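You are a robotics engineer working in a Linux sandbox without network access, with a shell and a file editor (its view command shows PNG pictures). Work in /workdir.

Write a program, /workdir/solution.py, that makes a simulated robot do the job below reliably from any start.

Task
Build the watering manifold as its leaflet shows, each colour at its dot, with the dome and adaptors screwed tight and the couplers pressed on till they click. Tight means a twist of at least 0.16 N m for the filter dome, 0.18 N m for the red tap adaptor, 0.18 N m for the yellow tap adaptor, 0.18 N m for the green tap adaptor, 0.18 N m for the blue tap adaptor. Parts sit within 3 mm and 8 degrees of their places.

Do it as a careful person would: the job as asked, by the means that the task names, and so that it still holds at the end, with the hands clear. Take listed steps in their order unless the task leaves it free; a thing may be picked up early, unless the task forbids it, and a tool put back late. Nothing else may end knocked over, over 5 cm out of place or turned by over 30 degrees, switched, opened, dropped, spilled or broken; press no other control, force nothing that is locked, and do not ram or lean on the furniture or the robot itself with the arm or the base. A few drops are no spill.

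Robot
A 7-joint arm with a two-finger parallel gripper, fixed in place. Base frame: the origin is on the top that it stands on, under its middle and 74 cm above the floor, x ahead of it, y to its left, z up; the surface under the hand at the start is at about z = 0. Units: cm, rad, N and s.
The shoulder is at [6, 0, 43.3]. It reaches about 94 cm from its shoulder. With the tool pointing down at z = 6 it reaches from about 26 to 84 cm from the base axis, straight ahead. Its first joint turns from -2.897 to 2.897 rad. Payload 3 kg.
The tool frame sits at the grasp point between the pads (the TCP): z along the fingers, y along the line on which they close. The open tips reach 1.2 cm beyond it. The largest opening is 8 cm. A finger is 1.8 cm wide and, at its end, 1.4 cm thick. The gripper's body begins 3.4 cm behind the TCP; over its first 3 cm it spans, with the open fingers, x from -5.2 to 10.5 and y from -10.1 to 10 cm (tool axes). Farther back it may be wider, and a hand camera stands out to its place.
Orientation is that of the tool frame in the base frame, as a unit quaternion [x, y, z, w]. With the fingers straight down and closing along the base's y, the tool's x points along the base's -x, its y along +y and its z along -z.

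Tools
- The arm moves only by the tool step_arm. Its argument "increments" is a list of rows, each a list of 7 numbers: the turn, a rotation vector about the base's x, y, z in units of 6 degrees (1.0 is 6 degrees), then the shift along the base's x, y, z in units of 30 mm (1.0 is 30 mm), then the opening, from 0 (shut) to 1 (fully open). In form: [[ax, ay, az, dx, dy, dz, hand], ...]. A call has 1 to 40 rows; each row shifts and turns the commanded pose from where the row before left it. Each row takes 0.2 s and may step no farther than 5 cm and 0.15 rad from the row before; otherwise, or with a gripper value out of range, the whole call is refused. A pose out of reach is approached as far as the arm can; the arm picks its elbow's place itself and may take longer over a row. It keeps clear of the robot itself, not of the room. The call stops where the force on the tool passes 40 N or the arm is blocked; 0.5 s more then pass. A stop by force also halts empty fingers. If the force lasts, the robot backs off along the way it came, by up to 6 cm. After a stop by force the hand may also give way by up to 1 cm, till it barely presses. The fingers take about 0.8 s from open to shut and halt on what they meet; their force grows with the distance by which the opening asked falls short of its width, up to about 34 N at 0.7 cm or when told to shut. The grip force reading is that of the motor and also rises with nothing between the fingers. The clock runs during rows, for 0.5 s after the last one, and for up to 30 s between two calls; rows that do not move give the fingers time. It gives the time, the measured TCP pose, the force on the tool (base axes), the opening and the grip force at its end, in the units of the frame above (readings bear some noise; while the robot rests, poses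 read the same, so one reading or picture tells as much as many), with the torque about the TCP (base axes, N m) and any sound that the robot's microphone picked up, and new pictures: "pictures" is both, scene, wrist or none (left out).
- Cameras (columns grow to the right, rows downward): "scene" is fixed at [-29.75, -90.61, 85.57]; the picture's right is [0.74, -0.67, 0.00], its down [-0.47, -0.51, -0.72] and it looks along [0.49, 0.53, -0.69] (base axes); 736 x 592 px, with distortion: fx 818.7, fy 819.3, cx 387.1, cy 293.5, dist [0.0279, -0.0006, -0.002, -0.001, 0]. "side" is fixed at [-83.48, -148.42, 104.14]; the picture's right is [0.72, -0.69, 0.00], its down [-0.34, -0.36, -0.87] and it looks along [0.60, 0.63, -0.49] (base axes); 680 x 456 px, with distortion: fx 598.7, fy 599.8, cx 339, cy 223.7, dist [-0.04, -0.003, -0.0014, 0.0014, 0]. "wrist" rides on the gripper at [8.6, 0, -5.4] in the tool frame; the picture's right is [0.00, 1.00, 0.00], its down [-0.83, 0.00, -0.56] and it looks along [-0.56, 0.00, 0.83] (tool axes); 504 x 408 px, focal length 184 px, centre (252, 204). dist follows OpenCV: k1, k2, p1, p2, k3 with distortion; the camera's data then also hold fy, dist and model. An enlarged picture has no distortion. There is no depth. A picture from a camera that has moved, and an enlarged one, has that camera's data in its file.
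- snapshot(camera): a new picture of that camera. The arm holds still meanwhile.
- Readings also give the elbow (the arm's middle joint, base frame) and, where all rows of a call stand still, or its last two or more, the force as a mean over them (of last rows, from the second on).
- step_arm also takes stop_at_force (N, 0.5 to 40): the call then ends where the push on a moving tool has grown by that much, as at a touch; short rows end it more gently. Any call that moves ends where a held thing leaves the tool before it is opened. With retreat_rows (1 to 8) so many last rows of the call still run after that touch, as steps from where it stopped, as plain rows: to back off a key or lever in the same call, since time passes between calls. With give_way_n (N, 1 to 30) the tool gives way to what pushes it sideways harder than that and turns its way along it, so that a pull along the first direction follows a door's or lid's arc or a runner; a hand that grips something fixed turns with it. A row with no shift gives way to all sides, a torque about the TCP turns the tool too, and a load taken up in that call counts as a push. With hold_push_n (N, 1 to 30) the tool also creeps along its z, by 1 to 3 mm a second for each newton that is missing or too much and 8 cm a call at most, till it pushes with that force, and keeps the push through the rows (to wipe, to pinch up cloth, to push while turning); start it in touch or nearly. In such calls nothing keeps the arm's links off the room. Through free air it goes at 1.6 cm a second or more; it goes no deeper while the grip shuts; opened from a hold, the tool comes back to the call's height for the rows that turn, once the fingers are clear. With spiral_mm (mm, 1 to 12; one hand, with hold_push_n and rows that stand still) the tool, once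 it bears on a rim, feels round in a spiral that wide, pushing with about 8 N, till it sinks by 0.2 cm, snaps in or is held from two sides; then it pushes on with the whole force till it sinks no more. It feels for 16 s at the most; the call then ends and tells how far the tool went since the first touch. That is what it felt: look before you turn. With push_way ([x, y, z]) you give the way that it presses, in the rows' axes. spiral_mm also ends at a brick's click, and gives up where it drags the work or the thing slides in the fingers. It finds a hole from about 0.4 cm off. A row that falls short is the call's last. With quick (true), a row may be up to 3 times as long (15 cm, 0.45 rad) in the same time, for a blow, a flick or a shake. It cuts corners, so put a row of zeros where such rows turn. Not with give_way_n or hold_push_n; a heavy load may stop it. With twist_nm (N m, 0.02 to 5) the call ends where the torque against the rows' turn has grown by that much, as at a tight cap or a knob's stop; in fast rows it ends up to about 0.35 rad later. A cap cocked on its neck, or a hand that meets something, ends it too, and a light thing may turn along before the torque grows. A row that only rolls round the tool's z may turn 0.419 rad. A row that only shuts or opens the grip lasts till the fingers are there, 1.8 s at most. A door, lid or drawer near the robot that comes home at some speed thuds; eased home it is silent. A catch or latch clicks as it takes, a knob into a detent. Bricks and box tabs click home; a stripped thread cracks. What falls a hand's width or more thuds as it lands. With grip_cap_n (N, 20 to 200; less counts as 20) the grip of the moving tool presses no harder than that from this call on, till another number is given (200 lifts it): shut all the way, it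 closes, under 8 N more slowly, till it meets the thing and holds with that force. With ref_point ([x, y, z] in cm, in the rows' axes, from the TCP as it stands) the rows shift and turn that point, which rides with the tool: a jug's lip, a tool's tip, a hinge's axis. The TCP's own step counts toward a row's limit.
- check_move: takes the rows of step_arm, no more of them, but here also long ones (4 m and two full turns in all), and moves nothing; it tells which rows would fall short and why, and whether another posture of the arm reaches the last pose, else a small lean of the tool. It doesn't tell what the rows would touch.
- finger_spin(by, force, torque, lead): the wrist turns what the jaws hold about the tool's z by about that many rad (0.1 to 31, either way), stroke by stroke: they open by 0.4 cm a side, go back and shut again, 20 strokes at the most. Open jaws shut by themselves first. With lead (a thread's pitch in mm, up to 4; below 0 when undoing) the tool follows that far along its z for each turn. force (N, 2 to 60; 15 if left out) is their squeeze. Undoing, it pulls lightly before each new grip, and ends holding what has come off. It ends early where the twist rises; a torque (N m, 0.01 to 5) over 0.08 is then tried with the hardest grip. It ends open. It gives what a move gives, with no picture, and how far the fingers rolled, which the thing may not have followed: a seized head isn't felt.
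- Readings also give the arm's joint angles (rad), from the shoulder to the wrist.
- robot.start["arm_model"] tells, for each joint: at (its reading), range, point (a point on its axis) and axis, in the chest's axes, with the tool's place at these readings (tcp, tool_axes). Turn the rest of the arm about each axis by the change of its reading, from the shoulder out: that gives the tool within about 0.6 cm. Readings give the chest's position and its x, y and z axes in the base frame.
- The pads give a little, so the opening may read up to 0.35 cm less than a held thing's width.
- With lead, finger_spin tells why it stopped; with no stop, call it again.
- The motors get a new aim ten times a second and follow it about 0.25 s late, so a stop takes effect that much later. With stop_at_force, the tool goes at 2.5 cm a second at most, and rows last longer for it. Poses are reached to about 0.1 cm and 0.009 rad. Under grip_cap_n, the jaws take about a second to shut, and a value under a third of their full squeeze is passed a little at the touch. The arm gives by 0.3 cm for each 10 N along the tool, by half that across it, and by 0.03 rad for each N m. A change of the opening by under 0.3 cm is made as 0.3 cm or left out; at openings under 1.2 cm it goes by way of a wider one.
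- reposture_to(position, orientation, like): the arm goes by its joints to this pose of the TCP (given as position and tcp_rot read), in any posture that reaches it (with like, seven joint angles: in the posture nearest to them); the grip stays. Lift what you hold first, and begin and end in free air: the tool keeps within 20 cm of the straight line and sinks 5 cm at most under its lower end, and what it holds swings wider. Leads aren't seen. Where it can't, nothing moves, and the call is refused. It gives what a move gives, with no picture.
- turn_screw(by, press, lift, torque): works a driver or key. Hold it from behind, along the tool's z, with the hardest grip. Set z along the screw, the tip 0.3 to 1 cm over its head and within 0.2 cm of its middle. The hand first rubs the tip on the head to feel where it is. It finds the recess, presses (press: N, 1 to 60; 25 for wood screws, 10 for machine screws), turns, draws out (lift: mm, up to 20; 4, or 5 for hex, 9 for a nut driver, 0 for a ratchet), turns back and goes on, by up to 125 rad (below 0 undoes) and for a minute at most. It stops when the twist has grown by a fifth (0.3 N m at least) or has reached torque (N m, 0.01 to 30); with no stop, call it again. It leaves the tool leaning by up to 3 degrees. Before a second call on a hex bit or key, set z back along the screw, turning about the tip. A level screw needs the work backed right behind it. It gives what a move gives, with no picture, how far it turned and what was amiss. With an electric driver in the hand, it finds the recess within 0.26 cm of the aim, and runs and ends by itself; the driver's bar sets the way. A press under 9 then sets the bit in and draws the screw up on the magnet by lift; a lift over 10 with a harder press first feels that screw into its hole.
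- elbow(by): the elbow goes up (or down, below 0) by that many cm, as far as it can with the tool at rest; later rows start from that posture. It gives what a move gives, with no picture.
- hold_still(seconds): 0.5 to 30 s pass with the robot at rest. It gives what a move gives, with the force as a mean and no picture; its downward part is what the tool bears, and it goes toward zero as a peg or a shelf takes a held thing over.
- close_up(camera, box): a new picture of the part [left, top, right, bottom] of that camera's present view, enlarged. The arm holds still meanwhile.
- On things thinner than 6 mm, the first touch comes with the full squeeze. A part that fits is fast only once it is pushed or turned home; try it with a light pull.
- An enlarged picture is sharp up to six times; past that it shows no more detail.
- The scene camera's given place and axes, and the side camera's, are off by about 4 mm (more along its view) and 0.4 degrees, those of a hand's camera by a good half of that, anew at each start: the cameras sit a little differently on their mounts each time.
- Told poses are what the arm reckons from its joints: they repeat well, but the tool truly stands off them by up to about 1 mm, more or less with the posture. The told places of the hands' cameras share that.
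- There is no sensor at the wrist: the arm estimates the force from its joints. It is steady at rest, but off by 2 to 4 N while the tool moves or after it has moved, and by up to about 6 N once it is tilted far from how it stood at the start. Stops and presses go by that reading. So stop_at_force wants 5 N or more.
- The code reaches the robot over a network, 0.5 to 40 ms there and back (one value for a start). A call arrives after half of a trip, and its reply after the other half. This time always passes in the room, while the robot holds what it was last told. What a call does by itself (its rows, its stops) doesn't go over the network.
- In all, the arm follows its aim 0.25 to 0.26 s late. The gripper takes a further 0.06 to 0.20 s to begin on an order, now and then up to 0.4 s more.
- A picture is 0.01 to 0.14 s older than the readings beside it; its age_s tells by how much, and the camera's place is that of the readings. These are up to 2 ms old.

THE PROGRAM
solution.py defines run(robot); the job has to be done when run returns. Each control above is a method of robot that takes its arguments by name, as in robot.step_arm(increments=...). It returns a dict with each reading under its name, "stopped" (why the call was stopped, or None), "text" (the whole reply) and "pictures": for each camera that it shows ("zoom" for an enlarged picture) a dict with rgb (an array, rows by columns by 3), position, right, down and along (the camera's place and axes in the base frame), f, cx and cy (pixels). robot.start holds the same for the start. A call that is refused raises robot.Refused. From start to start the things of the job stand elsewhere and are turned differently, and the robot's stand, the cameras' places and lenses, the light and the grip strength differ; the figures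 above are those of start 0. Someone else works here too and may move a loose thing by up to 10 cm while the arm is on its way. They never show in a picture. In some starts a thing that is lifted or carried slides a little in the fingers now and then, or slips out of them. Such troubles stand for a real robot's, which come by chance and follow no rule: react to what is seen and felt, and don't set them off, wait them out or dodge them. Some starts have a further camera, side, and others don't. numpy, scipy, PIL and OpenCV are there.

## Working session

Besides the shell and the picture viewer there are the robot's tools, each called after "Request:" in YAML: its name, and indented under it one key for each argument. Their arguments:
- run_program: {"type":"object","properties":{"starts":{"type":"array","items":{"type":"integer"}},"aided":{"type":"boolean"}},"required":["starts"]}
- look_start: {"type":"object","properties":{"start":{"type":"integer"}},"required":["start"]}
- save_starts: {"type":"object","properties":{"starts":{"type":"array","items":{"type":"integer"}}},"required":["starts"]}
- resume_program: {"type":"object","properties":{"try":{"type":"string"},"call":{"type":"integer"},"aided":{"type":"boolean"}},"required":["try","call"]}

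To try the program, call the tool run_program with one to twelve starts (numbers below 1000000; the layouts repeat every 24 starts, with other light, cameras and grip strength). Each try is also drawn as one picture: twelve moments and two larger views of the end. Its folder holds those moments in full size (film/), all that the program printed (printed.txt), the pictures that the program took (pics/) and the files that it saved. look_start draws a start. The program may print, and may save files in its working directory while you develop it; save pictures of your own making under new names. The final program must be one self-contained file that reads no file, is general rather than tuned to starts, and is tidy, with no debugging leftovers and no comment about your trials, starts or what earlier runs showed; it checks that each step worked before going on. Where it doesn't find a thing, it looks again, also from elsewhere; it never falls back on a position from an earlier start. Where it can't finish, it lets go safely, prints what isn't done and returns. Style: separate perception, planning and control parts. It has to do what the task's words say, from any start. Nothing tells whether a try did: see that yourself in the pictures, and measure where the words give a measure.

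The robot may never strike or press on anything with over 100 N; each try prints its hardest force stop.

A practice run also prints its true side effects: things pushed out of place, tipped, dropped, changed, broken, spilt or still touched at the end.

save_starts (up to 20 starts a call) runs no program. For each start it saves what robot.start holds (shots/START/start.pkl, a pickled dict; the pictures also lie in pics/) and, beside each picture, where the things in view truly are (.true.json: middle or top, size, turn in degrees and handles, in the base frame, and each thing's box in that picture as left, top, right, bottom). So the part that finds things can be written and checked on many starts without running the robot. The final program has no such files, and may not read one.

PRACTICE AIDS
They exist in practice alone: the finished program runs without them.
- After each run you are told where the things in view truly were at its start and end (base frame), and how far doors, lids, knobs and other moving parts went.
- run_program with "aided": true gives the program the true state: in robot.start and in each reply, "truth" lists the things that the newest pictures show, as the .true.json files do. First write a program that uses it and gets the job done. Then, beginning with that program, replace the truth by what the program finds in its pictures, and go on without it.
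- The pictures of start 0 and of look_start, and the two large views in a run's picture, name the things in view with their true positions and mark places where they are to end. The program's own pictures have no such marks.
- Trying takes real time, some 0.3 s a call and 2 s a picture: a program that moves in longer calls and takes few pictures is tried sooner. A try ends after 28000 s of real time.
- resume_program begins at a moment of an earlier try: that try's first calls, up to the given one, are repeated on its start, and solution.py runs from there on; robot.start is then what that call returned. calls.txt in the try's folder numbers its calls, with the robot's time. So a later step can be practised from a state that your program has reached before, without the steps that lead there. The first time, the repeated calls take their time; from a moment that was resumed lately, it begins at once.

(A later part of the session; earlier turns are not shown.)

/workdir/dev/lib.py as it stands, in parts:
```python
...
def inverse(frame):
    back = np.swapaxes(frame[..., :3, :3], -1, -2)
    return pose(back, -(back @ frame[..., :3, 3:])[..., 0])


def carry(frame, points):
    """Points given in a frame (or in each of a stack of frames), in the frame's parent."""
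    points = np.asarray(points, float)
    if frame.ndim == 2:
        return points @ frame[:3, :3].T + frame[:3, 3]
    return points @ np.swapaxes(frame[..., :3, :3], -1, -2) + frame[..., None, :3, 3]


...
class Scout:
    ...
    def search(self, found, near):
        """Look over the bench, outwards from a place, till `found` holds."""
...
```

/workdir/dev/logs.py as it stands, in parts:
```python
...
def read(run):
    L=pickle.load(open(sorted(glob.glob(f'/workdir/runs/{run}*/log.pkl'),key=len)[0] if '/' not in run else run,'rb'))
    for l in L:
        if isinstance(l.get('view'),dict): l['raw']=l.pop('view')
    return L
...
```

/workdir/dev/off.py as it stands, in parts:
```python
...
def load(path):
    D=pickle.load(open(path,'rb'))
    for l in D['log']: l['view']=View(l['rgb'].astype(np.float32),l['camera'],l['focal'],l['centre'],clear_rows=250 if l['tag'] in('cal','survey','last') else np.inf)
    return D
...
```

```bash
cd /workdir/dev; cat src/22_parts.py; cat dbg.py
```

```text
# ======================================================================================
# Perception: the parts
# ======================================================================================

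@cache
def material(shape):
    """A raster over (height, radius), 50 cells a cm, of what lies well inside a shape."""
    mirrored = np.vstack([shape.profile, shape.profile[::-1] * (-1, 1)])
    raster = np.zeros((int(shape.length * 50) + 51, 400), np.uint8)
    cv2.fillPoly(raster, [np.round(mirrored * 50 + (200, 25)).astype(np.int32)], 1)
    return cv2.erode(raster, np.ones((5, 5), np.uint8))[:, 200:] > 0


class Sketch:
    """What an eye sees of a shape at a pose: points along its edges and spread over its faces."""

    AROUND = 36

    def __init__(self, shape, frame, eye, occluders=()):
        self.shape, self.frame, self.occluders = shape, frame, occluders
        self.eye = carry(inverse(frame), eye)
        self.bearing = np.arctan2(self.eye[1], self.eye[0])
        self.runs = np.diff(shape.profile, axis=0)
        self.normals = unit(self.runs[:, ::-1] * (1, -1))
        self.angles = self.bearing + (np.arange(self.AROUND) + 0.5) * 2 * np.pi / self.AROUND

    @staticmethod
    def turned(spots, angles):
        return np.stack(np.broadcast_arrays(spots[..., 0] * np.cos(angles), spots[..., 0] * np.sin(angles),
                                            spots[..., 1]), axis=-1)

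    def facing(self, points, faces):
        return np.sum(self.turned(self.normals[faces, None], self.angles) * unit(self.eye - points), axis=-1)

    def in_sight(self, points):
        raster = material(self.shape)
        steps = np.linspace(0.04, 1, 26)[:, None] * np.hypot(self.shape.length, 2 * self.shape.radius)
        along = points[:, None] + steps * unit(self.eye - points)[:, None]
        rows = np.clip(along[..., 2] * 50 + 25.5, 0, len(raster) - 1).astype(int)
        columns = np.minimum(np.hypot(along[..., 0], along[..., 1]) * 50 + 0.5, raster.shape[1] - 1).astype(int)
        return ~raster[rows, columns].any(axis=1) & ~hidden(carry(self.frame, self.eye), carry(self.frame, points),
                                                            self.occluders)

    def edges(self):
        """Points, directions and weighted lengths of the visible edges, in the part's frame."""
        corners = np.arange(1, len(self.runs))
        points = self.turned(self.shape.profile[corners, None], self.angles)
        below, above = self.facing(points, corners - 1) > 0, self.facing(points, corners) > 0
        paints = np.array([corner[2] for corner in self.shape.outline])
        bend = 1 - np.sum(self.normals[corners - 1] * self.normals[corners], axis=1)
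        plain = np.where(paints[corners - 1] != paints[corners], 1.0, 0.45 * np.minimum(bend, 1))
        weights = np.where(below ^ above, 1.0, (below & above) * plain[:, None])
        weights = weights * self.shape.profile[corners, :1] * 2 * np.pi / self.AROUND
        directions = np.broadcast_to(self.turned(X[:2], self.angles + np.pi / 2), points.shape)
        pieces = [(points[weights > 0], directions[weights > 0], weights[weights > 0]), *self.flanks()]
        points, directions, weights = map(np.concatenate, zip(*pieces))
        seen = self.in_sight(points)
        slant = np.linalg.norm(np.cross(directions, unit(self.eye - points)), axis=-1)
        return points[seen], directions[seen], (weights * slant)[seen]

    def flanks(self):
        """The lines along which the round faces turn away from the eye."""
        for start, run, normal in zip(self.shape.profile, self.runs, self.normals):
            grazing = (start @ normal - normal[1] * self.eye[2]) / (normal[0] * np.hypot(*self.eye[:2]) + 1e-9)
            if normal[0] > 0.1 and abs(grazing) < 1:
                spots, share = self.along_face(start, run, 0.25)
                for angle in self.bearing + np.arccos(grazing) * np.array([-1, 1]):
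                    yield (self.turned(spots, angle), np.tile(unit(self.turned(run, angle)), (len(spots), 1)),
                           np.full(len(spots), share))

    @staticmethod
    def along_face(start, run, spacing):
        count = int(np.linalg.norm(run) / spacing) + 1
        return start + (np.arange(count)[:, None] + 0.5) / count * run, np.linalg.norm(run) / count

    def faces(self):
        """Points, paints and apparent areas on the visible faces, in the part's frame."""
        bands = [(face, spot, share) for face in range(len(self.runs))
                 for spots, share in [self.along_face(self.shape.profile[face], self.runs[face], 0.6)] for spot in spots]
        faces, spots, shares = map(np.array, zip(*bands))
        points = self.turned(spots[:, None], self.angles)
        areas = self.facing(points, faces) * (spots[:, 0] * shares)[:, None] * 2 * np.pi / self.AROUND
        paints = np.repeat([PAINTS.index(self.shape.outline[face][2]) for face in faces], self.AROUND)
        upward = (self.turned(self.normals[faces, None], self.angles) @ self.frame[2, :3]).ravel()
        points, areas = points.reshape(-1, 3), areas.ravel()
        white = np.flatnonzero(paints == PAINTS.index('white'))
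        paints[white[self.in_shade(points[white]) | (upward[white] < 0.6)]] = PAINTS.index('grey')
        seen = np.flatnonzero(areas > 0)
        seen = seen[self.in_sight(points[seen])]
        return points[seen], paints[seen], areas[seen]

    def in_shade(self, points):
        points = carry(self.frame, points)
        return hidden(points + 6 * Z, points, self.occluders if len(points) else ())


PAINTS = ('own', 'orange', 'black', 'white', 'light', 'pale', 'grey', 'dim')


def paint_evidence(tints, colour):
    """For each paint, how much each pixel speaks for it rather than for the bench: -1 to 1."""
    vivid = ramp(tints.saturation, 0.2, 0.35)
    bright = ramp(tints.whiteness, 0, 1) * (1 - vivid)
    bluish = ramp(tints.saturation, 0.015, 0.04) * tints.near_hue(-150, 40)
    own = tints.vivid(colour) if colour else 0 * vivid
    return np.array([2 * own - 1,
                     1.5 * tints.vivid('orange') - 0.5,
                     1.5 * ramp(tints.light, 0.7, 0.45) * (1 - vivid) - 0.5,
                     1.3 * bright - 0.3 - 0.7 * vivid,
                     0.5 * bright - vivid,
                     ramp(tints.whiteness, 0, 0.7) * (1 - vivid) * (1 + 0.5 * bluish) - 0.5,
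                     -vivid,
                     0 * vivid], np.float32)


class Fitter:
    """Finds the pose of a part in a small piece of a view."""

    BINS = 8
    EDGE_WORTH = 0.6

    def __init__(self, view, target, radius, scale, grey=None, occluders=()):
        self.patch = view.patch(target, radius, scale)
        self.scale, self.occluders = scale, list(occluders)
        self.grey = self.bench_grey() if grey is None else grey
        self.tints = Tints(self.patch.rgb, self.grey)
        smooth = cv2.GaussianBlur(np.log(self.patch.rgb / self.grey + 0.25), (0, 0), 1.0)
        self.slopes = [np.nan_to_num(cv2.Sobel(smooth, -1, dx, 1 - dx, scale=1 / 8)) for dx in (1, 0)]

    def bench_grey(self):
        bare = ~hidden(self.patch.eye, self.patch.on_level(self.patch.pixels[::4, ::4], 0.05), self.occluders)
        return usual_grey(self.patch.rgb[::4, ::4][bare] if bare.mean() > 0.15 else self.patch.rgb)

    def contrast(self, slopes, normals):
        """How plain an edge with these normals is, from 0 to 1."""
        across = np.linalg.norm(slopes[0] * normals[..., :1] + slopes[1] * normals[..., 1:], axis=-1)
        along = np.linalg.norm(slopes[1] * normals[..., :1] - slopes[0] * normals[..., 1:], axis=-1)
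        return np.maximum(across - 0.7 * along, 0)

    @cached_property
    def edge_evidence(self):
        angles = np.arange(self.BINS) * np.pi / self.BINS
        contrast = np.array([self.contrast(self.slopes, np.array([np.cos(a), np.sin(a)], np.float32)) for a in angles])
        return np.array([cv2.dilate(layer / (layer + 0.04), np.ones((2, 2))) for layer in contrast]) - 0.3

    def edge_pixels(self, sketch):
        points, directions, weights = sketch.edges()
        pixels = self.patch.project(carry(sketch.frame, points))
        ahead = unit(self.patch.project(carry(sketch.frame, points + 0.01 * directions)) - pixels)
        return points, pixels, ahead[:, ::-1] * (1, -1), weights

    def agreement(self, shape, frame, evidence, shifts=np.zeros((1, 2), int)):
        """The evidence for a pose under each shift in pixels, and the most that there could be."""
        def gather(layers, which, pixels, weights):
            places = np.clip(np.nan_to_num(pixels).astype(int) + shifts[:, None], 0, self.patch.size[0] - 1)
            return layers[which, places[..., 1], places[..., 0]] @ weights

        sketch = Sketch(shape, frame, self.patch.eye, self.occluders)
        points, paints, areas = sketch.faces()
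        _, pixels, normals, weights = self.edge_pixels(sketch)
        bins = np.round(np.arctan2(normals[:, 1], normals[:, 0]) * self.BINS / np.pi).astype(int) % self.BINS
        total = (gather(evidence, paints, self.patch.project(carry(frame, points)), areas)
                 + self.EDGE_WORTH * gather(self.edge_evidence, bins, pixels, weights))
        most = areas @ np.array([1, 1, 1, 1, 0.5, 1, 0, 0])[paints] + self.EDGE_WORTH * 0.6 * weights.sum()
        return total, most + 0.2

    def refine(self, shape, frame, freedoms, reaches=(0.3, 0.2, 0.12, 0.08)):
        """Draw a pose onto the picture's edges. A freedom is a shift and a turn about the part's middle."""
        freedoms = np.array(freedoms, float)
        for reach in reaches:
            points, pixels, normals, weights = self.edge_pixels(Sketch(shape, frame, self.patch.eye, self.occluders))
            if len(points) < 12:
                break
            gaps, plainness = self.nearest_edges(pixels, normals, reach)
            middle, points = carry(frame, shape.middle), carry(frame, points)
            moved = points + 0.01 * (freedoms[:, None, :3] + np.cross(freedoms[:, None, 3:], points - middle))
            rates = np.sum((self.patch.project(moved) - pixels) * normals, axis=-1).T / (0.01 * self.scale)
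            change = np.zeros(len(freedoms))
            for spread in (reach, reach / 2, reach / 3):
                trust = weights * plainness / (1 + ((gaps - rates @ change) / spread) ** 2) ** 2
                change = np.linalg.solve(rates.T * trust @ rates + 0.004 * np.eye(len(change)), rates.T * trust @ gaps)
            shift, turn = np.split(change @ freedoms, 2)
            frame = pose(Rotation.from_rotvec(turn).as_matrix(), middle + shift) @ shifted(frame, -middle)
        return frame

    def nearest_edges(self, pixels, normals, reach):
        """How far along each normal the likeliest edge lies, in cm, and how plain it is."""
        offsets = np.linspace(-reach, reach, 2 * int(reach * self.scale) + 5)
        places = pixels[:, None] + offsets[:, None] * self.scale * normals[:, None]
        contrast = np.nan_to_num(self.contrast([lookup(slope, places) for slope in self.slopes], normals[:, None]))
        before, middle, after = contrast[:, :-2], contrast[:, 1:-1], contrast[:, 2:]
        worth = (middle >= np.maximum(before, after)) * middle / (middle + 0.04) * np.exp(-(offsets[1:-1] / reach) ** 2)
        best = np.arange(len(pixels)), worth.argmax(axis=1)
        between = (after[best] - before[best]) / (2 * (2 * middle[best] - before[best] - after[best]) + 1e-9)
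        return offsets[1:-1][best[1]] + np.clip(between, -0.5, 0.5) * (offsets[1] - offsets[0]), worth[best]

    def on_edges(self, shape, frame, reach):
        """How well the edges of a shape at a pose lie on those of the picture, from 0 to 1."""
        _, pixels, normals, weights = self.edge_pixels(Sketch(shape, frame, self.patch.eye, self.occluders))
        return weights @ self.nearest_edges(pixels, normals, reach)[1] / (weights.sum() + 1) if len(weights) else 0.0

    def candidates(self, shape, colour, frames, reach, keep):
        """The best of these poses, each with the best shift across the view: (evidence, pose, shift in px)."""
        steps = np.arange(-int(reach * self.scale), int(reach * self.scale) + 1, max(int(0.14 * self.scale), 1))
        shifts = np.array(list(product(steps, steps)))
        evidence, found = paint_evidence(self.tints, colour), []
        for frame in frames:
            total, _ = self.agreement(shape, frame, evidence, shifts)
            found.append((total.max(), frame, shifts[total.argmax()]))
        return sorted(found, key=lambda candidate: -candidate[0])[:keep]

    def moved(self, shape, frame, pixel):
        """A pose shifted on its level till the part's middle is seen at a pixel."""
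        middle = carry(frame, shape.middle)
        return shifted(frame, self.patch.on_level(pixel, middle[2]) - middle)

    def judge(self, shape, colour, frame):
        total, most = self.agreement(shape, frame, paint_evidence(self.tints, colour))
        return total[0], Part(shape, colour, frame, total[0] / (most + 0.1 * shape.length * shape.radius))


# Freedoms of a fit, each a shift and a turn.
ON_BENCH = np.array([(1, 0, 0, 0, 0, 0), (0, 1, 0, 0, 0, 0), (0, 0, 0, 0, 0, 0.5)])


def in_the_way(eye, target, radius, solids):
    """Those of the solids that may hide something within a radius of the target."""
    line = np.linspace(eye, target, 30)
    return [solid for solid in solids if (solid.distance(line) < np.linspace(1, radius + 1, 30)).any()]


def identify(view, target, shapes, colour, solids, level=0.0, likely_axis=Z):
    """The part of one of these shapes that best explains what rests on a level near the line of sight to a target."""
    def worth(candidate):
        evidence, part = candidate
        return evidence + 0.12 * abs(evidence) * (angle_between(part.axis, likely_axis) < 0.4)

    occluders = in_the_way(view.eye, target, 6.0, solids)
    rough = Fitter(view, target, 7.0, 14, occluders=occluders)
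    found = []
    for shape in shapes:
        frames = [rough.moved(shape, shape.resting(target, np.radians(tilt), heading, level), rough.patch.centre)
                  for tilt in shape.rests for heading in (np.arange(0, 2 * np.pi, np.pi / 12) if tilt % 180 else [0])]
        for _, frame, shift in rough.candidates(shape, colour, frames, 1.2 + 0.3 * shape.length, 6):
            frame = rough.moved(shape, frame, rough.patch.centre + shift)
            found.append(rough.judge(shape, colour, rough.refine(shape, frame, ON_BENCH, (0.35, 0.2))))
    fine = Fitter(view, target, 7.0, 28, rough.grey, occluders)
    return max((fine.judge(part.shape, colour, fine.refine(part.shape, part.pose, ON_BENCH, (0.2, 0.12, 0.08)))
                for _, part in sorted(found, key=worth)[-4:]), key=worth)[1]


def fit_in_hand(view, tool, held, opening, grey):
    """A held part, given and returned in the tool's frame; changed only if it has plainly slid or turned in the pads."""
    def best_fit(pitches, slides, freedoms):
        starts = [tool @ pose(spin(Y, pitch), slide * Z) @ held.pose for pitch, slide in product(pitches, slides)]
        starts.sort(key=lambda start: -fitter.on_edges(shape, start, 0.15))
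        frames = [fitter.refine(shape, start, freedoms, (0.15, 0.1, 0.08)) for start in starts[:3]]
        return max((replace(held, pose=inverse(tool) @ frame, match=fitter.on_edges(shape, frame, 0.08))
                    for frame in frames), key=lambda part: part.match)

    shape, middle = held.shape, carry(tool, held.middle)
    fitter = Fitter(view, middle, shape.length / 2 + 3, 36, grey, hand_solids(tool, opening))
    _, closing, along = tool[:3, :3].T
    sliding, slides = np.r_[along, 0, 0, 0], np.linspace(-0.6, 1.6, 12)
    turning = 0.3 * np.r_[np.cross(carry(tool, PAD_CENTRE * Z) - middle, closing), closing]
    unmoved, slid = best_fit([0], [0], [sliding]), best_fit([0], slides, [sliding])
    turned = best_fit(np.linspace(-0.4, 0.4, 5), slides, [sliding, turning])
    if angle_between(turned.axis, held.axis) > 0.14 and turned.match > max(0.5, slid.match + 0.12):
        return turned
    if abs(slid.middle[2] - held.middle[2]) > 0.3 and slid.match > max(0.4, unmoved.match + 0.08):
        return slid
    return replace(held, match=unmoved.match)


def fit_on_seat(view, part, solids, grey):
    """A part that should sit on its seat, at the height at which it is seen."""
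    shape = part.shape
    fitter = Fitter(view, part.middle, shape.length / 2 + 3, 36, grey, in_the_way(view.eye, part.middle, 4, solids))
    starts = [shifted(part.pose, height * Z) for height in np.arange(-0.3, 2.4, 0.15)]
    freedoms = np.diag([0.1, 0.1, 1, 0, 0, 0])[:3]
    return max((fitter.judge(shape, part.colour, fitter.refine(shape, start, freedoms, (0.15, 0.1, 0.08)))
                for _, start, _ in fitter.candidates(shape, part.colour, starts, 0, 3)),
               key=lambda candidate: candidate[0])[1]




# ---- development harness ----
import pickle, time, traceback
np.set_printoptions(precision=2, suppress=True, linewidth=200)
LIMIT=3000; LOG=[]; NOW={'hand':None,'truth':[]}
def say(*a):
    h=NOW['hand']; line='%6.1f '%(h.reply['time_s'] if h else 0)+' '.join(str(x) for x in a)
    with open('trace.txt','a') as f: f.write(line+'\n')
def short(p): return '%s %s %s t%d m%.2f'%(p.colour or '',p.shape.name.split()[-1],p.middle,round(np.degrees(p.tilt)),p.match)
def true_near(p,middle=None):
    m=p.middle if middle is None else middle
    T=[t for t in NOW['truth'] if p.shape.name in t['name'] and (p.colour or '') in t['name']]
    return min(T,key=lambda t:np.linalg.norm(t['centre']-m),default=None)
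def wrap(owner,name,after=None,before=None):
    old=getattr(owner,name) if not isinstance(owner,dict) else owner[name]
    def new(*a,**k):
        if before: before(*a,**k)
        try: r=old(*a,**k)
        except Trouble as e:
            if not getattr(e,'said',0): e.said=1; say('TROUBLE in',name,':',e,'| tool',NOW['hand'].tool[:3,3],'w',NOW['hand'].width)
            raise
        if after: after(r,*a,**k)
        return r
    if isinstance(owner,dict): owner[name]=new
    else: setattr(owner,name,new)
def keep(tag,view,**k):
    v=replace(view,rgb=cv2.imencode('.jpg',view.rgb.astype(np.uint8),[1,97,cv2.IMWRITE_JPEG_SAMPLING_FACTOR,cv2.IMWRITE_JPEG_SAMPLING_FACTOR_444])[1]).__dict__
    LOG.append(dict(tag=tag,view=v,t=NOW['hand'].reply['time_s'],truth=NOW['truth'],**k)); return len(LOG)-1
def pd(p): return dict(shape=p.shape.name,colour=p.colour,pose=p.pose,match=p.match)
def sd(S): return [(s.pose,s.half,s.margin) for s in S]
def a_identify(r,view,target,shapes,colour,solids,level=0.0,likely=Z):
    n=keep('identify',view,likely=likely,target=target,shapes=[s.name for s in shapes],colour=colour,solids=sd(solids),level=level,part=pd(r)); t=true_near(r)
    say('  #%d identify'%n,short(r),'d%.0f'%np.linalg.norm(view.eye-target),('err %s tilt %d dyaw %.0f'%(r.middle-t['centre'],t['tilt'],np.degrees(wrapped(np.arctan2(r.axis[1],r.axis[0])-np.radians(t['yaw'])))*(5<t['tilt']<175))) if t else '')
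def pitch_of(p): return np.degrees(np.arctan2(p.axis[0],-p.axis[2]))
def a_inhand(r,view,tool,held,opening,grey):
    n=keep('hand',view,tool=tool,held=pd(held),opening=opening,grey=grey,part=pd(r)); t=true_near(r,carry(tool,r.middle))
    say('  #%d in hand'%n,'thought',held.middle,'seen',r.middle-held.middle,'pitch %.1f m%.2f w%.2f'%(pitch_of(r),r.match,opening),('true %s tilt %d'%(carry(inverse(tool),t['centre'])-held.middle,t['tilt'])) if t else '')
def a_seat(r,view,part,solids,grey):
    n=keep('seat',view,nominal=pd(part),solids=sd(solids),grey=grey,part=pd(r)); t=true_near(r)
    say('  #%d on seat'%n,r.middle-part.middle,'m%.2f'%r.match,('true %s tilt %d'%(t['centre']-part.middle,t['tilt'])) if t else '')
G=globals()
wrap(Scout,'views_of_dots',lambda r,s,d: say('  #%d..'%[keep('cal',v,manifold=s.world.manifold) for pair in r for v in pair][0],'dots from',d,[len(find_dots(c,s.world.manifold,0.8)) for w,c in r]))
wrap(G,'identify',a_identify); wrap(G,'fit_in_hand',a_inhand); wrap(G,'fit_on_seat',a_seat)
wrap(G,'fit_manifold',lambda r,m,v,s: say('  manifold',r[0][:3,3],'%.2f'%np.degrees(yaw_of(r[0])),'n',len(s),'misfit %.3f'%r[1]))
wrap(G,'fit_camera_error',lambda r,m,v,s: say('  calibrated',r[0][:3,3],'%.2f'%np.degrees(yaw_of(r[0])),'n',list(map(len,s)),'misfit %.3f'%r[2],r[1][:3,3]))
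wrap(Overview,'spots',lambda r,o: say('  #%d overview'%keep('overview',o.view,manifold=o.world.manifold,bench=o.world.bench),len(r),'spots'))
wrap(Scout,'survey',lambda r,s: say('survey:',len(s.world.loose),'parts; block',bool(s.world.block)))
wrap(Scout,'look_round',before=lambda s,p,side=None: say(' look round',p))
wrap(Scout,'check_manifold',lambda r,s,sh: r>0.15 and say('  manifold moved %.2f'%r))
wrap(Builder,'fill',lambda r,s,seat: say('DONE',seat),lambda s,seat: say('SEAT',seat))
wrap(Builder,'next_move',lambda r,s,seat: say(' move',short(r.part),'open',r.opening,'skew %.0f'%np.degrees(np.arcsin(abs(r.pick.tool[:3,1]@r.part.axis))),'z',r.pick.tool[:3,2],'cost %.1f'%r.pick.cost,*(('to',r.place.tool[:3,3],'%.1f'%r.place.cost) if r.place else ())))
wrap(Builder,'pick',lambda r,s,m: say(' picked' if r else ' NOT AS PLANNED','w',s.hand.width))
wrap(Hand,'touch',lambda r,s,g,expected=0: (r>0 or expected>0.3) and say('  touch left %.2f'%r,'at',s.tool[:3,3],'lateral',(s.tool[:3,3]-g[:3,3])[:2]))
wrap(Hand,'feel_for_bore',lambda r,s,mm: say('  SPIRAL',mm,s.tool[:3,3],s.reply['stopped'],s.reply['text'][-300:].replace('\n','; ')))
wrap(Hand,'press',lambda r,s,until: say('  pressed',s.tool[:3,3],s.sounds))
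wrap(Hand,'shove',lambda r,s: say('  SHOVE',s.tool[:3,3],s.sounds))
TW=[]
wrap(Driver,'roll',lambda r,s,*a,**k: TW.append(s.twist))
def a_screw(r,s,home,seat): say('  screwed',r,'free',np.array(TW[:12]),'then',np.array(TW[12:]),'force',s.force); TW.clear()
wrap(Hand,'screw',a_screw)
wrap(Hand,'resists_pull',lambda r,s: say('  PULL',r))
for n in ('set_down','approach','lower','fasten','recover','free_hand','put_away','reach_for','fetch'): wrap(Builder,n)
wrap(Hand,'travel')
def a_note(r,s,reply,aim=None):
    NOW['hand']=s
    st=reply.get('stopped')
    if reply['time_s']>LIMIT: raise KeyError('time guard')
    if st and 'as much as was asked' not in st: 'it sank' in st or say('  STOP',st[:110],s.tool[:3,3],s.joints)
    if reply.get('heard') and 'snap' not in str(reply['heard']): say('  HEARD',reply['heard'])
wrap(Driver,'note',a_note)
class Spy:
    def __init__(s,r): s.r=r; s.start=r.start; s.Refused=r.Refused
    def __getattr__(s,n):
        f=getattr(s.r,n)
        def g(*a,**k):
            try: r=f(*a,**k)
            except s.r.Refused as e: say('  REFUSED',n,str(e)[:90]); raise
            if r.get('pictures') and 'truth' in r: NOW['truth']=r['truth']
            return r
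        return g
plain_run=run
def run(robot):
    t0=time.time()
    try: plain_run(Spy(robot))
    except Exception: say(traceback.format_exc()); print(traceback.format_exc()[-1200:])
    finally:
        pickle.dump(LOG,open('log.pkl','wb')); say('real %.0f s'%(time.time()-t0))

_touch=Hand.touch; PL={}
wrap(Hand,'travel',lambda r,s,planner,j: PL.update(planner=planner,j=j,at=s.joints))
def a_drift(r,s,g,expected=0):
    W=PL['planner'].world; a=arm_clearance(s.joints[None],W.solids())[0]
    Q=postures(s.tool[None],[PL['at'][6]])[0]; q=Q[np.nan_to_num(np.abs(Q-s.joints).max(1),nan=9).argmin()]
    say('  drift %.2f'%(s.joints[6]-PL['at'][6]),'room %.1f planned %.1f'%(a,arm_clearance(q[None],W.solids())[0]),s.joints,s.joints-q,'hover off %.2f'%np.abs(PL['j']-PL['at']).max())
wrap(Hand,'touch',a_drift)
```

```bash
cd /workdir/runs; awk '$1>=960 && $1<=1215' 026_start30/trace.txt | cut -c1-220 | head -90; cat 026_start30/printed.txt | tail; ls 026_start30 | head -30
```

```text
 970.3   screwed True free [-0.02 -0.04  0.05 -0.1  -0.05 -0.04 -0.1  -0.06 -0.05  0.09  0.06  0.16] then [0.15 0.47 0.18 0.5  0.27 0.19 0.14 0.41 0.13] force [-0.2 -0.8 -2.4]
 972.7   #121 on seat [-0.06  0.04  0.04] m0.82 true [0.01 0.05 0.01] tilt 0
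 972.7 DONE yellow tap adaptor
 972.7 SEAT green tap adaptor
 972.7  move green adaptor [41.17 23.77  1.6 ] t90 m0.79 open 5.2 skew 0 z [-0.24 -0.53 -0.81] cost 2.7 to [40.79 18.54  2.24] 2.4
 986.5   #122 identify green adaptor [41.08 23.72  1.6 ] t90 m0.68 d12 err [-0.12  0.02  0.  ] tilt 90 dyaw -4
 991.5   drift 0.05 room 5.8 planned 5.8 [ 0.45  0.82  0.2   2.07 -0.56  0.92 -3.16] [-0.09  0.01  0.08 -0.01 -0.08  0.03  0.05] hover off 0.04
 994.3  picked w 3.11
1002.1   STOP the held thing left the tool; the commanded pose is now the measured one [40.2  18.97 11.06] [ 0.94  0.65 -0.23  2.16 -0.33  1.16 -0.86]
1002.1 TROUBLE in travel : the part slipped out of the fingers | tool [40.2  18.97 11.06] w 0.0
1003.0   HEARD thud
1004.1  look round [40.2  18.97 11.06]
1006.6   #123 overview 2 spots
1006.6 SEAT green tap adaptor
1006.6  look round [40.2  18.97 11.06]
1009.8   #124 overview 2 spots
1009.8  look round [40.2  18.97 11.06]
1018.5   #125 overview 2 spots
1018.5  look round [40.2  18.97 11.06]
1023.7   #126 overview 1 spots
1023.7  look round [40.24 20.38  0.  ]
1029.0   #127 overview 2 spots
1029.0  look round [30.44 10.38  0.  ]
1035.4   #128 overview 4 spots
1035.4  look round [50.24 10.58  0.  ]
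1040.2   #129 identify blue adaptor [48.07  5.33  1.6 ] t90 m0.83 d28 err [-0.03  0.13  0.  ] tilt 90 dyaw -5
1040.2   #130 overview 2 spots
1040.2  look round [30.24 30.18  0.  ]
1045.3   #131 overview 2 spots
1045.3  look round [50.03 30.38  0.  ]
1053.0   #132 overview 1 spots
1053.0  look round [40.44  0.58  0.  ]
1059.6   #133 identify yellow coupler [32.24 -3.47  1.5 ] t90 m0.79 d31 err [0.04 0.03 0.  ] tilt 90 dyaw 0
1059.6   #134 identify blue adaptor [48.09  5.3   1.6 ] t90 m0.83 d31 err [-0.01  0.1   0.  ] tilt 90 dyaw -5
1059.6   #135 overview 4 spots
1059.6  look round [20.44 20.17  0.  ]
1065.8   #136 overview 2 spots
1065.8  look round [60.03 20.58  0.  ]
1073.6   #137 overview 1 spots
1073.6  look round [40.03 40.18  0.  ]
1076.6   #138 overview 0 spots
1076.6  look round [20.64  0.38  0.  ]
1080.6   #139 identify yellow coupler [32.27 -3.47  1.5 ] t90 m0.75 d30 err [0.07 0.03 0.  ] tilt 90 dyaw 0
1080.6   #140 overview 4 spots
1080.6  look round [60.24  0.79  0.  ]
1086.7   #141 identify blue adaptor [48.06  5.27  1.6 ] t90 m0.85 d30 err [-0.04  0.07  0.  ] tilt 90 dyaw -4
1086.7   #142 overview 1 spots
1086.7  look round [30.65 -9.42  0.  ]
1093.6   #143 identify yellow coupler [32.25 -3.45  1.5 ] t90 m0.78 d31 err [0.05 0.05 0.  ] tilt 90 dyaw -0
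1093.6   #144 overview 5 spots
1093.6  look round [50.44 -9.21  0.  ]
1104.7   #145 overview 2 spots
1104.7  look round [70.04 10.79  0.  ]
1109.9   #146 overview 0 spots
1109.9  look round [ 40.65 -19.22   0.  ]
1115.9   #147 overview 2 spots
1115.9  look round [70.24 -9.01  0.  ]
1126.4   #148 overview 0 spots
1126.4  look round [ 20.85 -19.42   0.  ]
1129.8   #149 identify blue coupler [ 16.97 -16.03   1.5 ] t90 m0.76 d31 err [-0.03  0.07  0.  ] tilt 90 dyaw -0
1129.8   #150 overview 3 spots
1129.8  look round [80.04  0.99  0.  ]
1137.2   #151 overview 0 spots
1137.2  look round [ 30.85 -29.22   0.  ]
1143.7   #152 overview 2 spots
1143.7  look round [  1.05 -19.63   0.  ]
1150.4   #153 identify red coupler [  7.85 -18.47   1.5 ] t90 m0.77 d33 err [-0.05  0.03  0.  ] tilt 90 dyaw -0
1150.4   #154 identify green coupler [  3.46 -26.15   3.  ] t0 m0.60 d26 err [-0.04  0.05  0.  ] tilt 0 dyaw -0
1150.4   #155 overview 6 spots
1150.4   #156 identify yellow coupler [ 16.8  -30.28   3.3 ] t90 m-0.03 d34 err [-15.4  -26.78   1.8 ] tilt 90 dyaw 66
1150.4   #157 identify yellow coupler [ 16.81 -30.24   3.3 ] t90 m-0.01 d36 err [-15.39 -26.74   1.8 ] tilt 90 dyaw 68
1150.4   #158 identify yellow coupler [ 17.84 -31.26   3.3 ] t90 m-0.08 d33 err [-14.36 -27.76   1.8 ] tilt 90 dyaw 52
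1150.4  look round [ 11.05 -29.42   0.  ]
1163.9   #159 identify red coupler [  7.86 -18.45   1.5 ] t90 m0.73 d35 err [-0.04  0.05 -0.  ] tilt 90 dyaw -1
1163.9   #160 identify green coupler [  3.44 -26.13   3.  ] t0 m0.26 d33 err [-0.06  0.07  0.  ] tilt 0 dyaw -0
1163.9   #161 overview 4 spots
1163.9   #162 identify green coupler [  3.44 -26.13   3.  ] t0 m0.27 d33 err [-0.06  0.07  0.  ] tilt 0 dyaw -0
1163.9  look round [ 21.05 -39.22   0.  ]
1177.3   #163 overview 2 spots
1177.3  look round [ 31.06 -49.02   0.  ]
1180.5   #164 overview 1 spots
1180.5   #165 identify green coupler [  3.36 -26.13   3.  ] t0 m0.37 d42 err [-0.14  0.07 -0.  ] tilt 0 dyaw -0
1180.5  look round [ -8.74 -29.63   0.  ]
1190.0   #166 overview 1 spots
1190.0  look round [  1.26 -39.42   0.  ]
1194.6   #167 overview 5 spots
1194.6   #168 identify yellow coupler [ 18.87 -30.42   3.3 ] t90 m-0.12 d33 err [-13.33 -26.92   1.8 ] tilt 90 dyaw 63
1194.6   #169 identify green coupler [  3.43 -26.08   3.  ] t0 m0.46 d33 err [-0.07  0.12  0.  ] tilt 0 dyaw -0
1194.6  look round [-18.75 -19.83   0.  ]
1194.6 TROUBLE in travel : there is no free way for the arm | tool [ 13.31 -46.44  22.35] w 1.01
Stopped, because green tap adaptor: the part is nowhere to be seen. Not done: green tap adaptor, red hose coupler, yellow hose coupler, green hose coupler, blue hose coupler.
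calls.txt
film
film.png
log.pkl
pics
printed.txt
solution.py
trace.txt
```

```bash
cd /workdir/dev; cat logs.py; python - <<'E'
import pickle,numpy as np
from lib import *
L=pickle.load(open('/workdir/runs/026_start30/log.pkl','rb'))
e=L[123]; print(e['bench'], e['manifold'])
print(carry(inverse(e['bench']),[40.2,19,0]), carry(inverse(e['bench']),[0,0,0]))
for t in L[122]['truth']: print(t['name'],t['centre'], carry(inverse(e['bench']),t['centre']))
E
sed -n '/^ *[0-9]* *99[0-9]\./,+3p' /workdir/runs/026_start30/calls.txt | cut -c1-200 | head -30; grep -n " 100[0-4]\.\| 99[4-9]\." /workdir/runs/026_start30/calls.txt | cut -c1-250
```

```text
from off import *
SH={s.name:s for s in (SCREEN,DOME,INSERT,ADAPTOR,COUPLER)}
def part_of(d): return Part(SH[d['shape']],d['colour'],d['pose'],d['match'])
def solids_of(l): return [Solid(*s) for s in l['solids']]
def read(run):
    L=pickle.load(open(sorted(glob.glob(f'/workdir/runs/{run}*/log.pkl'),key=len)[0] if '/' not in run else run,'rb'))
    for l in L:
        if isinstance(l.get('view'),dict): l['raw']=l.pop('view')
    return L
def view_of(l):
    v=dict(l['raw']); v['rgb']=cv2.imdecode(v['rgb'],1).astype(np.float32); return View(**v)
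def show(l,size=300,radius=None,part=None,lines=True):
    v=view_of(l); p=part or part_of(l['part'])
    if l['tag']=='hand' and part is None: p=replace(p,pose=l['tool']@p.pose)
    r=radius or p.shape.length*0.75
    if lines: return draw(v,p,size,r)
    return np.nan_to_num(v.patch(p.middle,r,size/2/r).rgb).clip(0,255).astype(np.uint8)
if __name__=='__main__':
    import sys
    L=read(sys.argv[1]); N=[int(a) for a in sys.argv[2:]]
    sheet([show(L[n],280,lines=k) for k in (False,True) for n in N],min(len(N),7),'m1.png')
[[ -0.69974175   0.71439589   0.          44.93371205]
 [ -0.71439589  -0.69974175   0.         -23.41471355]
 [  0.           0.           1.           0.        ]
 [  0.           0.           0.           1.        ]] [[-7.01483336e-01  7.12685856e-01  0.00000000e+00  3.85382450e+01]
 [-7.12685856e-01 -7.01483336e-01  0.00000000e+00 -1.79905161e+01]
 [ 0.00000000e+00  0.00000000e+00  1.00000000e+00 -7.23948076e-03]
 [ 0.00000000e+00  0.00000000e+00  0.00000000e+00  1.00000000e+00]]
[-26.98852099 -33.06109027   0.        ] [ 14.71461919 -48.48471173   0.        ]
watering manifold [38.5, -18.0, 3.8] [ 0.63368783 -8.38511856  3.8       ]
filter screen [48.0, -8.3, 9.0] [-12.94349889  -8.38585259   9.        ]
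flow insert [38.2, -18.4, 7.5] [ 1.12936871 -8.31954063  7.5       ]
flow insert [29.1, -27.7, 7.6] [14.14090039 -8.31294494  7.6       ]
flow insert [42.8, -13.7, 7.5] [-5.447104   -8.32210577  7.5       ]
flow insert [33.6, -23.0, 7.6] [ 7.63440184 -8.38694967  7.6       ]
filter dome [48.0, -8.4, 9.5] [-12.87205931  -8.31587842   9.5       ]
red tap adaptor [42.7, -13.7, 8.9] [-5.37712983 -8.39354535  8.9       ]
red hose coupler [7.9, -18.5, 1.5] [ 22.4029833  -29.89576186   1.5       ]
yellow tap adaptor [38.2, -18.3, 8.9] [ 1.05792913 -8.3895148   8.9       ]
yellow hose coupler [32.2, -3.5, 1.5] [ -5.31667952 -23.03206802   1.5       ]
green tap adaptor [41.2, 23.7, 1.6] [-31.04592341 -35.6354806    1.6       ]
green hose coupler [3.5, -26.2, 3.0] [ 30.98269533 -27.6510923    3.        ]
blue tap adaptor [48.1, 5.2, 1.6] [-22.65781756 -17.76092662   1.6       ]
blue hose coupler [17.0, -16.1, 1.5] [ 14.32078325 -25.07413948   1.5       ]
657 991.5 s step_arm
658 992.6 s step_arm
659 994.3 s step_arm
660 995.2 s reposture_to
661 996.6 s reposture_to
662 997.9 s reposture_to
663 999.2 s reposture_to
664 1000.6 s reposture_to
659:659 994.3 s step_arm
660:660 995.2 s reposture_to
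661:661 996.6 s reposture_to
662:662 997.9 s reposture_to
663:663 999.2 s reposture_to
664:664 1000.6 s reposture_to
665:665 1002.1 s reposture_to
666:666 1003.0 s step_arm
667:667 1004.1 s step_arm
```

View /workdir/runs/026_start30/film.png

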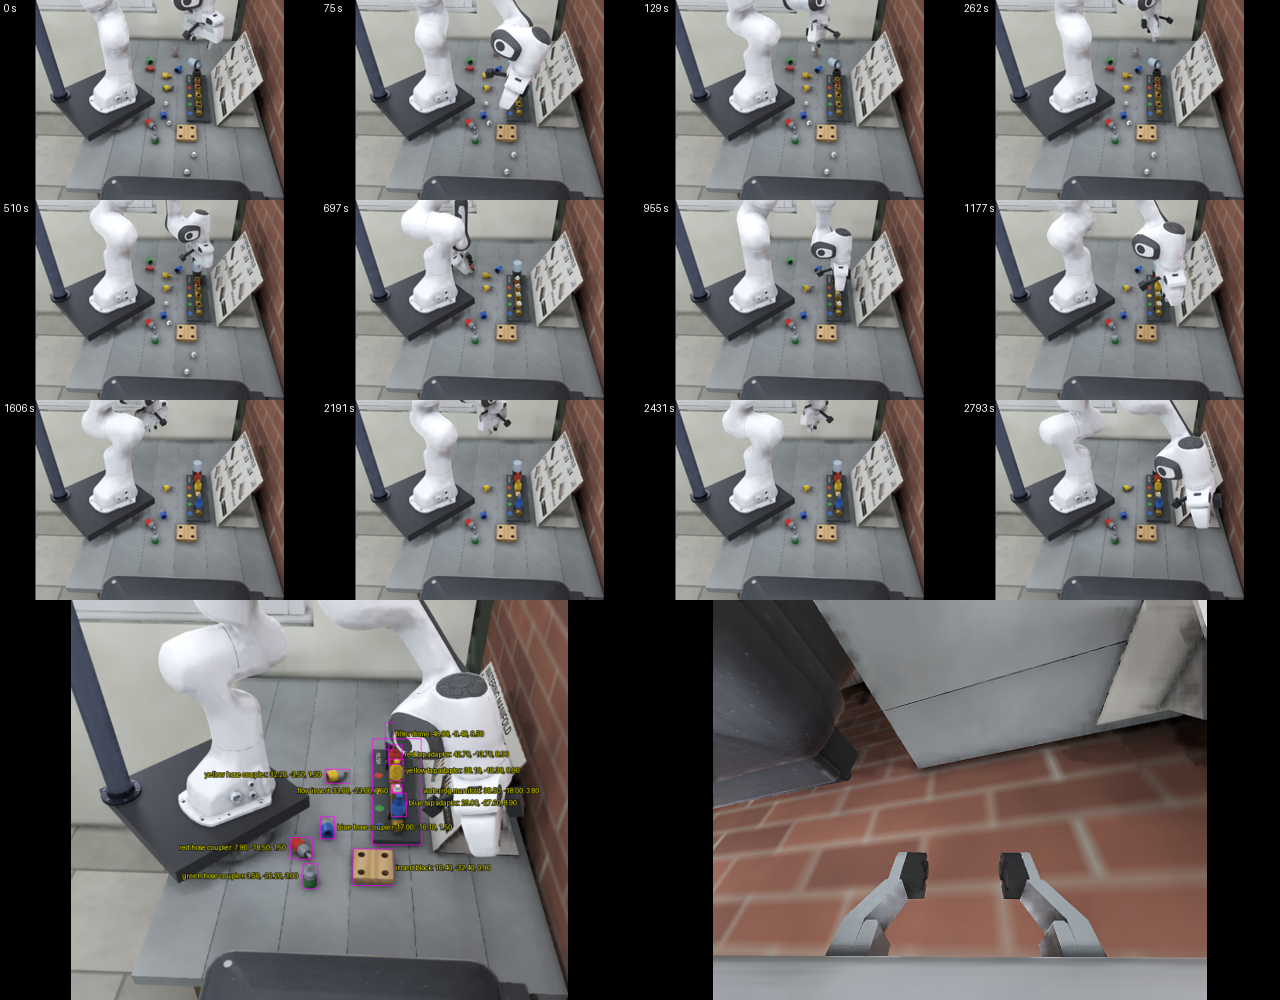

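```bash
cd /workdir/runs; python - <<'E'
import glob,re,numpy as np
for f in sorted(glob.glob('0[12]*/trace.txt')):
    L=open(f).read().split('\n')
    for i,l in enumerate(L):
        if 'slipped out' in l and 'TROUBLE' in l:
            tool=np.array(re.search(r'tool \[(.*?)\]',l).group(1).split(),float)
            prev=[x for x in L[:i] if ' move ' in x][-1]
            pk=[x for x in L[:i] if 'picked' in x][-1]
            name=re.search(r'move (.*?) \[',prev).group(1).strip()
            nxt=[x for x in L[i:] if ' move ' in x and name in x][:1]
            d=None
            if nxt:
                p=np.array(re.search(r'\[(.*?)\]',nxt[0]).group(1).split(),float); d=np.linalg.norm((p-tool)[:2])
            print(f.split('/')[0],l.split()[0],name,'dt %.1f'%(float(l.split()[0])-float(pk.split()[0])),tool,'went',d and round(d,1), 'standup' if ' to ' in prev else 'seat', nxt and re.search(r' t\d+',nxt[0]).group(0))
E
```

```text
020_start0 2016.2 blue coupler dt 29.0 [ 21.64 -43.38  10.27] went 6.6 seat  t90
021_start4 153.1 dome dt 29.4 [56.21 22.21 11.54] went 5.4 seat  t90
023_start8 1505.7 green coupler dt 30.7 [69.94 25.5   6.97] went 4.9 standup  t90
023_start8 1608.5 blue coupler dt 1.7 [51.79 25.28 13.2 ] went 3.0 seat  t0
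025_start10 1223.5 green coupler dt 28.4 [ 24.24 -32.91   8.23] went 7.2 seat  t90
025_start11 1130.9 red coupler dt 6.7 [ 39.88 -25.9    8.68] went 9.4 standup  t90
025_start11 1434.6 blue coupler dt 35.9 [24.29 -9.26  8.59] went 1.1 standup  t90Traceback (most recent call last):
  File "<stdin>", line 8, in <module>
IndexError: list index out of range
```

```bash
cd /workdir/runs; awk '$1>=1270 && $1<=1470' 026_start25/trace.txt | cut -c1-200 | grep -v drift | head -50
```

```text
1273.4  picked w 2.88
1280.1   touch left 0.80 at [54.37 18.15  1.82] lateral [0.04 0.01]
1282.4  move green coupler [56.39 19.33  1.5 ] t90 m0.66 open 5.0 skew 0 z [-0.51 -0.3  -0.81] cost 2.7 to [51.93 17.05  2.14] 2.2
1292.0   #83 identify green coupler [56.21 19.5   1.5 ] t90 m0.33 d11 err [-0.09  0.   -0.  ] tilt 90 dyaw -90
1292.0  NOT AS PLANNED w 4.99
1292.0  look round [56.39 19.33  1.5 ]
1296.2   #84 overview 6 spots
1296.2   #85 identify green coupler [56.24 19.54  1.5 ] t90 m0.66 d31 err [-0.06  0.04  0.  ] tilt 90 dyaw -90
1296.2  move green coupler [56.24 19.54  1.5 ] t90 m0.66 open 5.0 skew 0 z [-0.51 -0.29 -0.81] cost 2.3 to [51.93 17.05  2.14] 2.2
1302.4   #86 identify green coupler [56.22 19.51  1.5 ] t90 m0.34 d11 err [-0.08  0.01  0.  ] tilt 90 dyaw -90
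1302.4  NOT AS PLANNED w 4.99
1302.4  look round [56.24 19.54  1.5 ]
1306.7   #87 overview 3 spots
1306.7   #88 identify green coupler [56.25 19.5   1.5 ] t90 m0.65 d30 err [-0.05  0.    0.  ] tilt 90 dyaw -90
1306.7  move green coupler [56.25 19.5   1.5 ] t90 m0.65 open 5.0 skew 0 z [-0.51 -0.3  -0.81] cost 2.3 to [51.93 17.05  2.14] 2.2
1312.9   #89 identify green coupler [56.24 19.53  1.5 ] t90 m0.34 d11 err [-0.06  0.03  0.  ] tilt 90 dyaw -90
1312.9  NOT AS PLANNED w 4.99
1312.9  look round [56.25 19.5   1.5 ]
1317.2   #90 overview 2 spots
1317.2   #91 identify green coupler [56.24 19.56  1.5 ] t90 m0.64 d31 err [-0.06  0.06  0.  ] tilt 90 dyaw -90
1317.2  move green coupler [56.24 19.56  1.5 ] t90 m0.64 open 5.0 skew 0 z [-0.51 -0.3  -0.81] cost 2.3 to [51.93 17.05  2.14] 2.2
1323.7   #92 identify green coupler [56.27 19.52  1.5 ] t90 m0.34 d11 err [-0.03  0.02 -0.  ] tilt 90 dyaw -90
1323.7  NOT AS PLANNED w 4.99
1323.7  look round [56.24 19.56  1.5 ]
1327.9   #93 overview 3 spots
1327.9   #94 identify green coupler [56.25 19.53  1.5 ] t90 m0.66 d31 err [-0.05  0.03  0.  ] tilt 90 dyaw -90
1327.9  move green coupler [56.25 19.53  1.5 ] t90 m0.66 open 5.0 skew 0 z [-0.51 -0.3  -0.81] cost 2.3 to [51.93 17.05  2.14] 2.2
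1334.3   #95 identify green coupler [56.24 19.52  1.5 ] t90 m0.34 d11 err [-0.06  0.02  0.  ] tilt 90 dyaw -90
1334.3  NOT AS PLANNED w 4.99
1334.3 TROUBLE in fetch : the part cannot be stood up | tool [55.52 19.07  8.7 ] w 4.99
1338.1  look round [56.25 19.53  1.5 ]
1340.6   #96 overview 2 spots
1340.6   #97 identify green coupler [56.24 19.55  1.5 ] t90 m0.65 d31 err [-0.06  0.05  0.  ] tilt 90 dyaw -90
1340.6 SEAT green hose coupler
1340.6  move green coupler [56.24 19.55  1.5 ] t90 m0.65 open 5.0 skew 0 z [-0.51 -0.29 -0.81] cost 2.6 to [46.99 16.48  2.14] 2.7
1347.4   #98 identify green coupler [56.23 19.51  1.5 ] t90 m0.33 d11 err [-0.07  0.01  0.  ] tilt 90 dyaw -90
1347.4  NOT AS PLANNED w 4.99
1347.4  look round [56.24 19.55  1.5 ]
1351.7   #99 overview 2 spots
1351.7   #100 identify green coupler [56.26 19.52  1.5 ] t90 m0.65 d31 err [-0.04  0.02  0.  ] tilt 90 dyaw -90
1351.7  move green coupler [56.26 19.52  1.5 ] t90 m0.65 open 5.0 skew 0 z [-0.51 -0.3  -0.81] cost 2.6 to [56.6  12.43  2.14] 2.6
1358.1   #101 identify green coupler [56.19 19.5   1.5 ] t90 m0.32 d11 err [-0.11  0.    0.  ] tilt 90 dyaw -90
1358.1  NOT AS PLANNED w 4.99
1358.1  look round [56.26 19.52  1.5 ]
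1362.5   #102 overview 2 spots
1362.5   #103 identify green coupler [56.26 19.53  1.5 ] t90 m0.67 d31 err [-0.04  0.03  0.  ] tilt 90 dyaw -90
1362.5  move green coupler [56.26 19.53  1.5 ] t90 m0.67 open 5.0 skew 0 z [-0.51 -0.3  -0.81] cost 2.6 to [54.26 12.33  2.14] 2.5
1368.9   #104 identify green coupler [56.21 19.52  1.5 ] t90 m0.33 d11 err [-0.09  0.02  0.  ] tilt 90 dyaw -90
1368.9  NOT AS PLANNED w 4.99
1368.9  look round [56.26 19.53  1.5 ]
```

```bash
cd /workdir/dev; python logs.py 026_start25 83 85 86; awk '$1>=1240 && $1<=1283' ../runs/026_start25/trace.txt | cut -c1-200 | grep -v drift; awk '$1>=1425 && $1<=1520' ../runs/026_start25/trace.txt | cut -c1-200 | grep -v drift
```

```text
1245.1  picked w 2.59
1247.6   manifold [35.79 40.56 -0.  ] 0.20 n 3 misfit 0.006
1247.6   #80 in hand thought [-0.03  0.    0.77] seen [0. 0. 0.] pitch -0.1 m0.54 w2.59 true [ 0.09  0.03 -0.01] tilt 0
1251.9   touch left 0.66 at [36.3  40.49 13.02] lateral [-0.02 -0.07]
1257.1   pressed [36.28 40.44 12.88] snap
1259.6   #81 on seat [-0.02 -0.09  0.08] m0.62 true [ 0.01 -0.16  0.  ] tilt 0
1259.6 DONE yellow hose coupler
1259.6 SEAT green hose coupler
1259.6  move green coupler [72.76 21.71  1.5 ] t90 m0.68 open 5.0 skew 0 z [-0. -0. -1.] cost 0.3 to [54.33 18.14  1.82] 1.7
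1265.2   #82 identify green coupler [72.77 21.67  1.5 ] t90 m0.66 d16 err [-0.03 -0.03  0.  ] tilt 90 dyaw -1
1273.4  picked w 2.88
1280.1   touch left 0.80 at [54.37 18.15  1.82] lateral [0.04 0.01]
1282.4  move green coupler [56.39 19.33  1.5 ] t90 m0.66 open 5.0 skew 0 z [-0.51 -0.3  -0.81] cost 2.7 to [51.93 17.05  2.14] 2.2
1427.9   #120 overview 3 spots
1427.9   #121 identify green coupler [56.27 19.55  1.5 ] t90 m0.66 d30 err [-0.03  0.05  0.  ] tilt 90 dyaw -90
1427.9  move green coupler [56.27 19.55  1.5 ] t90 m0.66 open 5.0 skew 0 z [-0.51 -0.3  -0.81] cost 2.7 to [56.96 14.62  2.14] 2.5
1434.2   #122 identify green coupler [56.21 19.49  1.5 ] t90 m0.34 d11 err [-0.09 -0.01 -0.  ] tilt 90 dyaw -90
1434.2  NOT AS PLANNED w 4.99
1434.2  look round [56.27 19.55  1.5 ]
1438.3   #123 overview 2 spots
1438.3   #124 identify green coupler [56.25 19.53  1.5 ] t90 m0.65 d31 err [-0.05  0.03  0.  ] tilt 90 dyaw -90
1438.3  move green coupler [56.25 19.53  1.5 ] t90 m0.65 open 5.0 skew 0 z [-0.51 -0.3  -0.81] cost 3.6 to [49.39 12.15  2.14] 2.6
1444.3   #125 identify green coupler [56.21 19.49  1.5 ] t90 m0.33 d11 err [-0.09 -0.01  0.  ] tilt 90 dyaw -90
1444.3  NOT AS PLANNED w 4.99
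1444.3  look round [56.25 19.53  1.5 ]
1448.3   #126 overview 4 spots
1448.3   #127 identify green coupler [56.26 19.54  1.5 ] t90 m0.65 d31 err [-0.04  0.04  0.  ] tilt 90 dyaw -90
1448.3  move green coupler [56.26 19.54  1.5 ] t90 m0.65 open 5.0 skew 0 z [-0.51 -0.3  -0.81] cost 2.8 to [52.01 16.72  2.14] 2.6
1454.4   #128 identify green coupler [56.26 19.55  1.5 ] t90 m0.33 d11 err [-0.04  0.05 -0.  ] tilt 90 dyaw -90
1454.4  NOT AS PLANNED w 4.99
1454.4  look round [56.26 19.54  1.5 ]
1458.6   #129 overview 2 spots
1458.6   #130 identify green coupler [56.28 19.52  1.5 ] t90 m0.66 d31 err [-0.02  0.02  0.  ] tilt 90 dyaw -90
1458.6  move green coupler [56.28 19.52  1.5 ] t90 m0.66 open 5.0 skew 0 z [-0.51 -0.3  -0.81] cost 2.7 to [56.46  9.95  2.14] 2.8
1464.7   #131 identify green coupler [56.25 19.52  1.5 ] t90 m0.34 d11 err [-0.05  0.02 -0.  ] tilt 90 dyaw -90
1464.7  NOT AS PLANNED w 4.99
1464.7 TROUBLE in fetch : the part cannot be stood up | tool [55.53 19.06  8.66] w 4.99
1468.5  look round [56.28 19.52  1.5 ]
1470.9   #132 overview 4 spots
1470.9   #133 identify green coupler [56.26 19.54  1.5 ] t90 m0.65 d31 err [-0.04  0.04  0.  ] tilt 90 dyaw -90
1470.9 SEAT blue hose coupler
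1470.9  move blue coupler [45.93 27.67  1.5 ] t90 m0.69 open 5.0 skew 0 z [-0.56  0.59 -0.59] cost 4.7 to [43.86 26.04  2.21] 1.9
1484.1   #134 identify blue coupler [45.97 27.56  1.5 ] t90 m0.71 d17 err [-0.03 -0.04  0.  ] tilt 90 dyaw 0
1492.2  picked w 2.9
1504.7   touch left 0.75 at [43.89 26.02  2.16] lateral [ 0.03 -0.02]
1506.9  move blue coupler [43.74 26.58  3.  ] t0 m0.71 open 5.0 skew 0 z [ 0.  0. -1.] cost 0.2
1512.8   #135 identify blue coupler [43.64 26.65  3.  ] t0 m0.58 d15 err [-0.06  0.05  0.  ] tilt 0 dyaw 0
```

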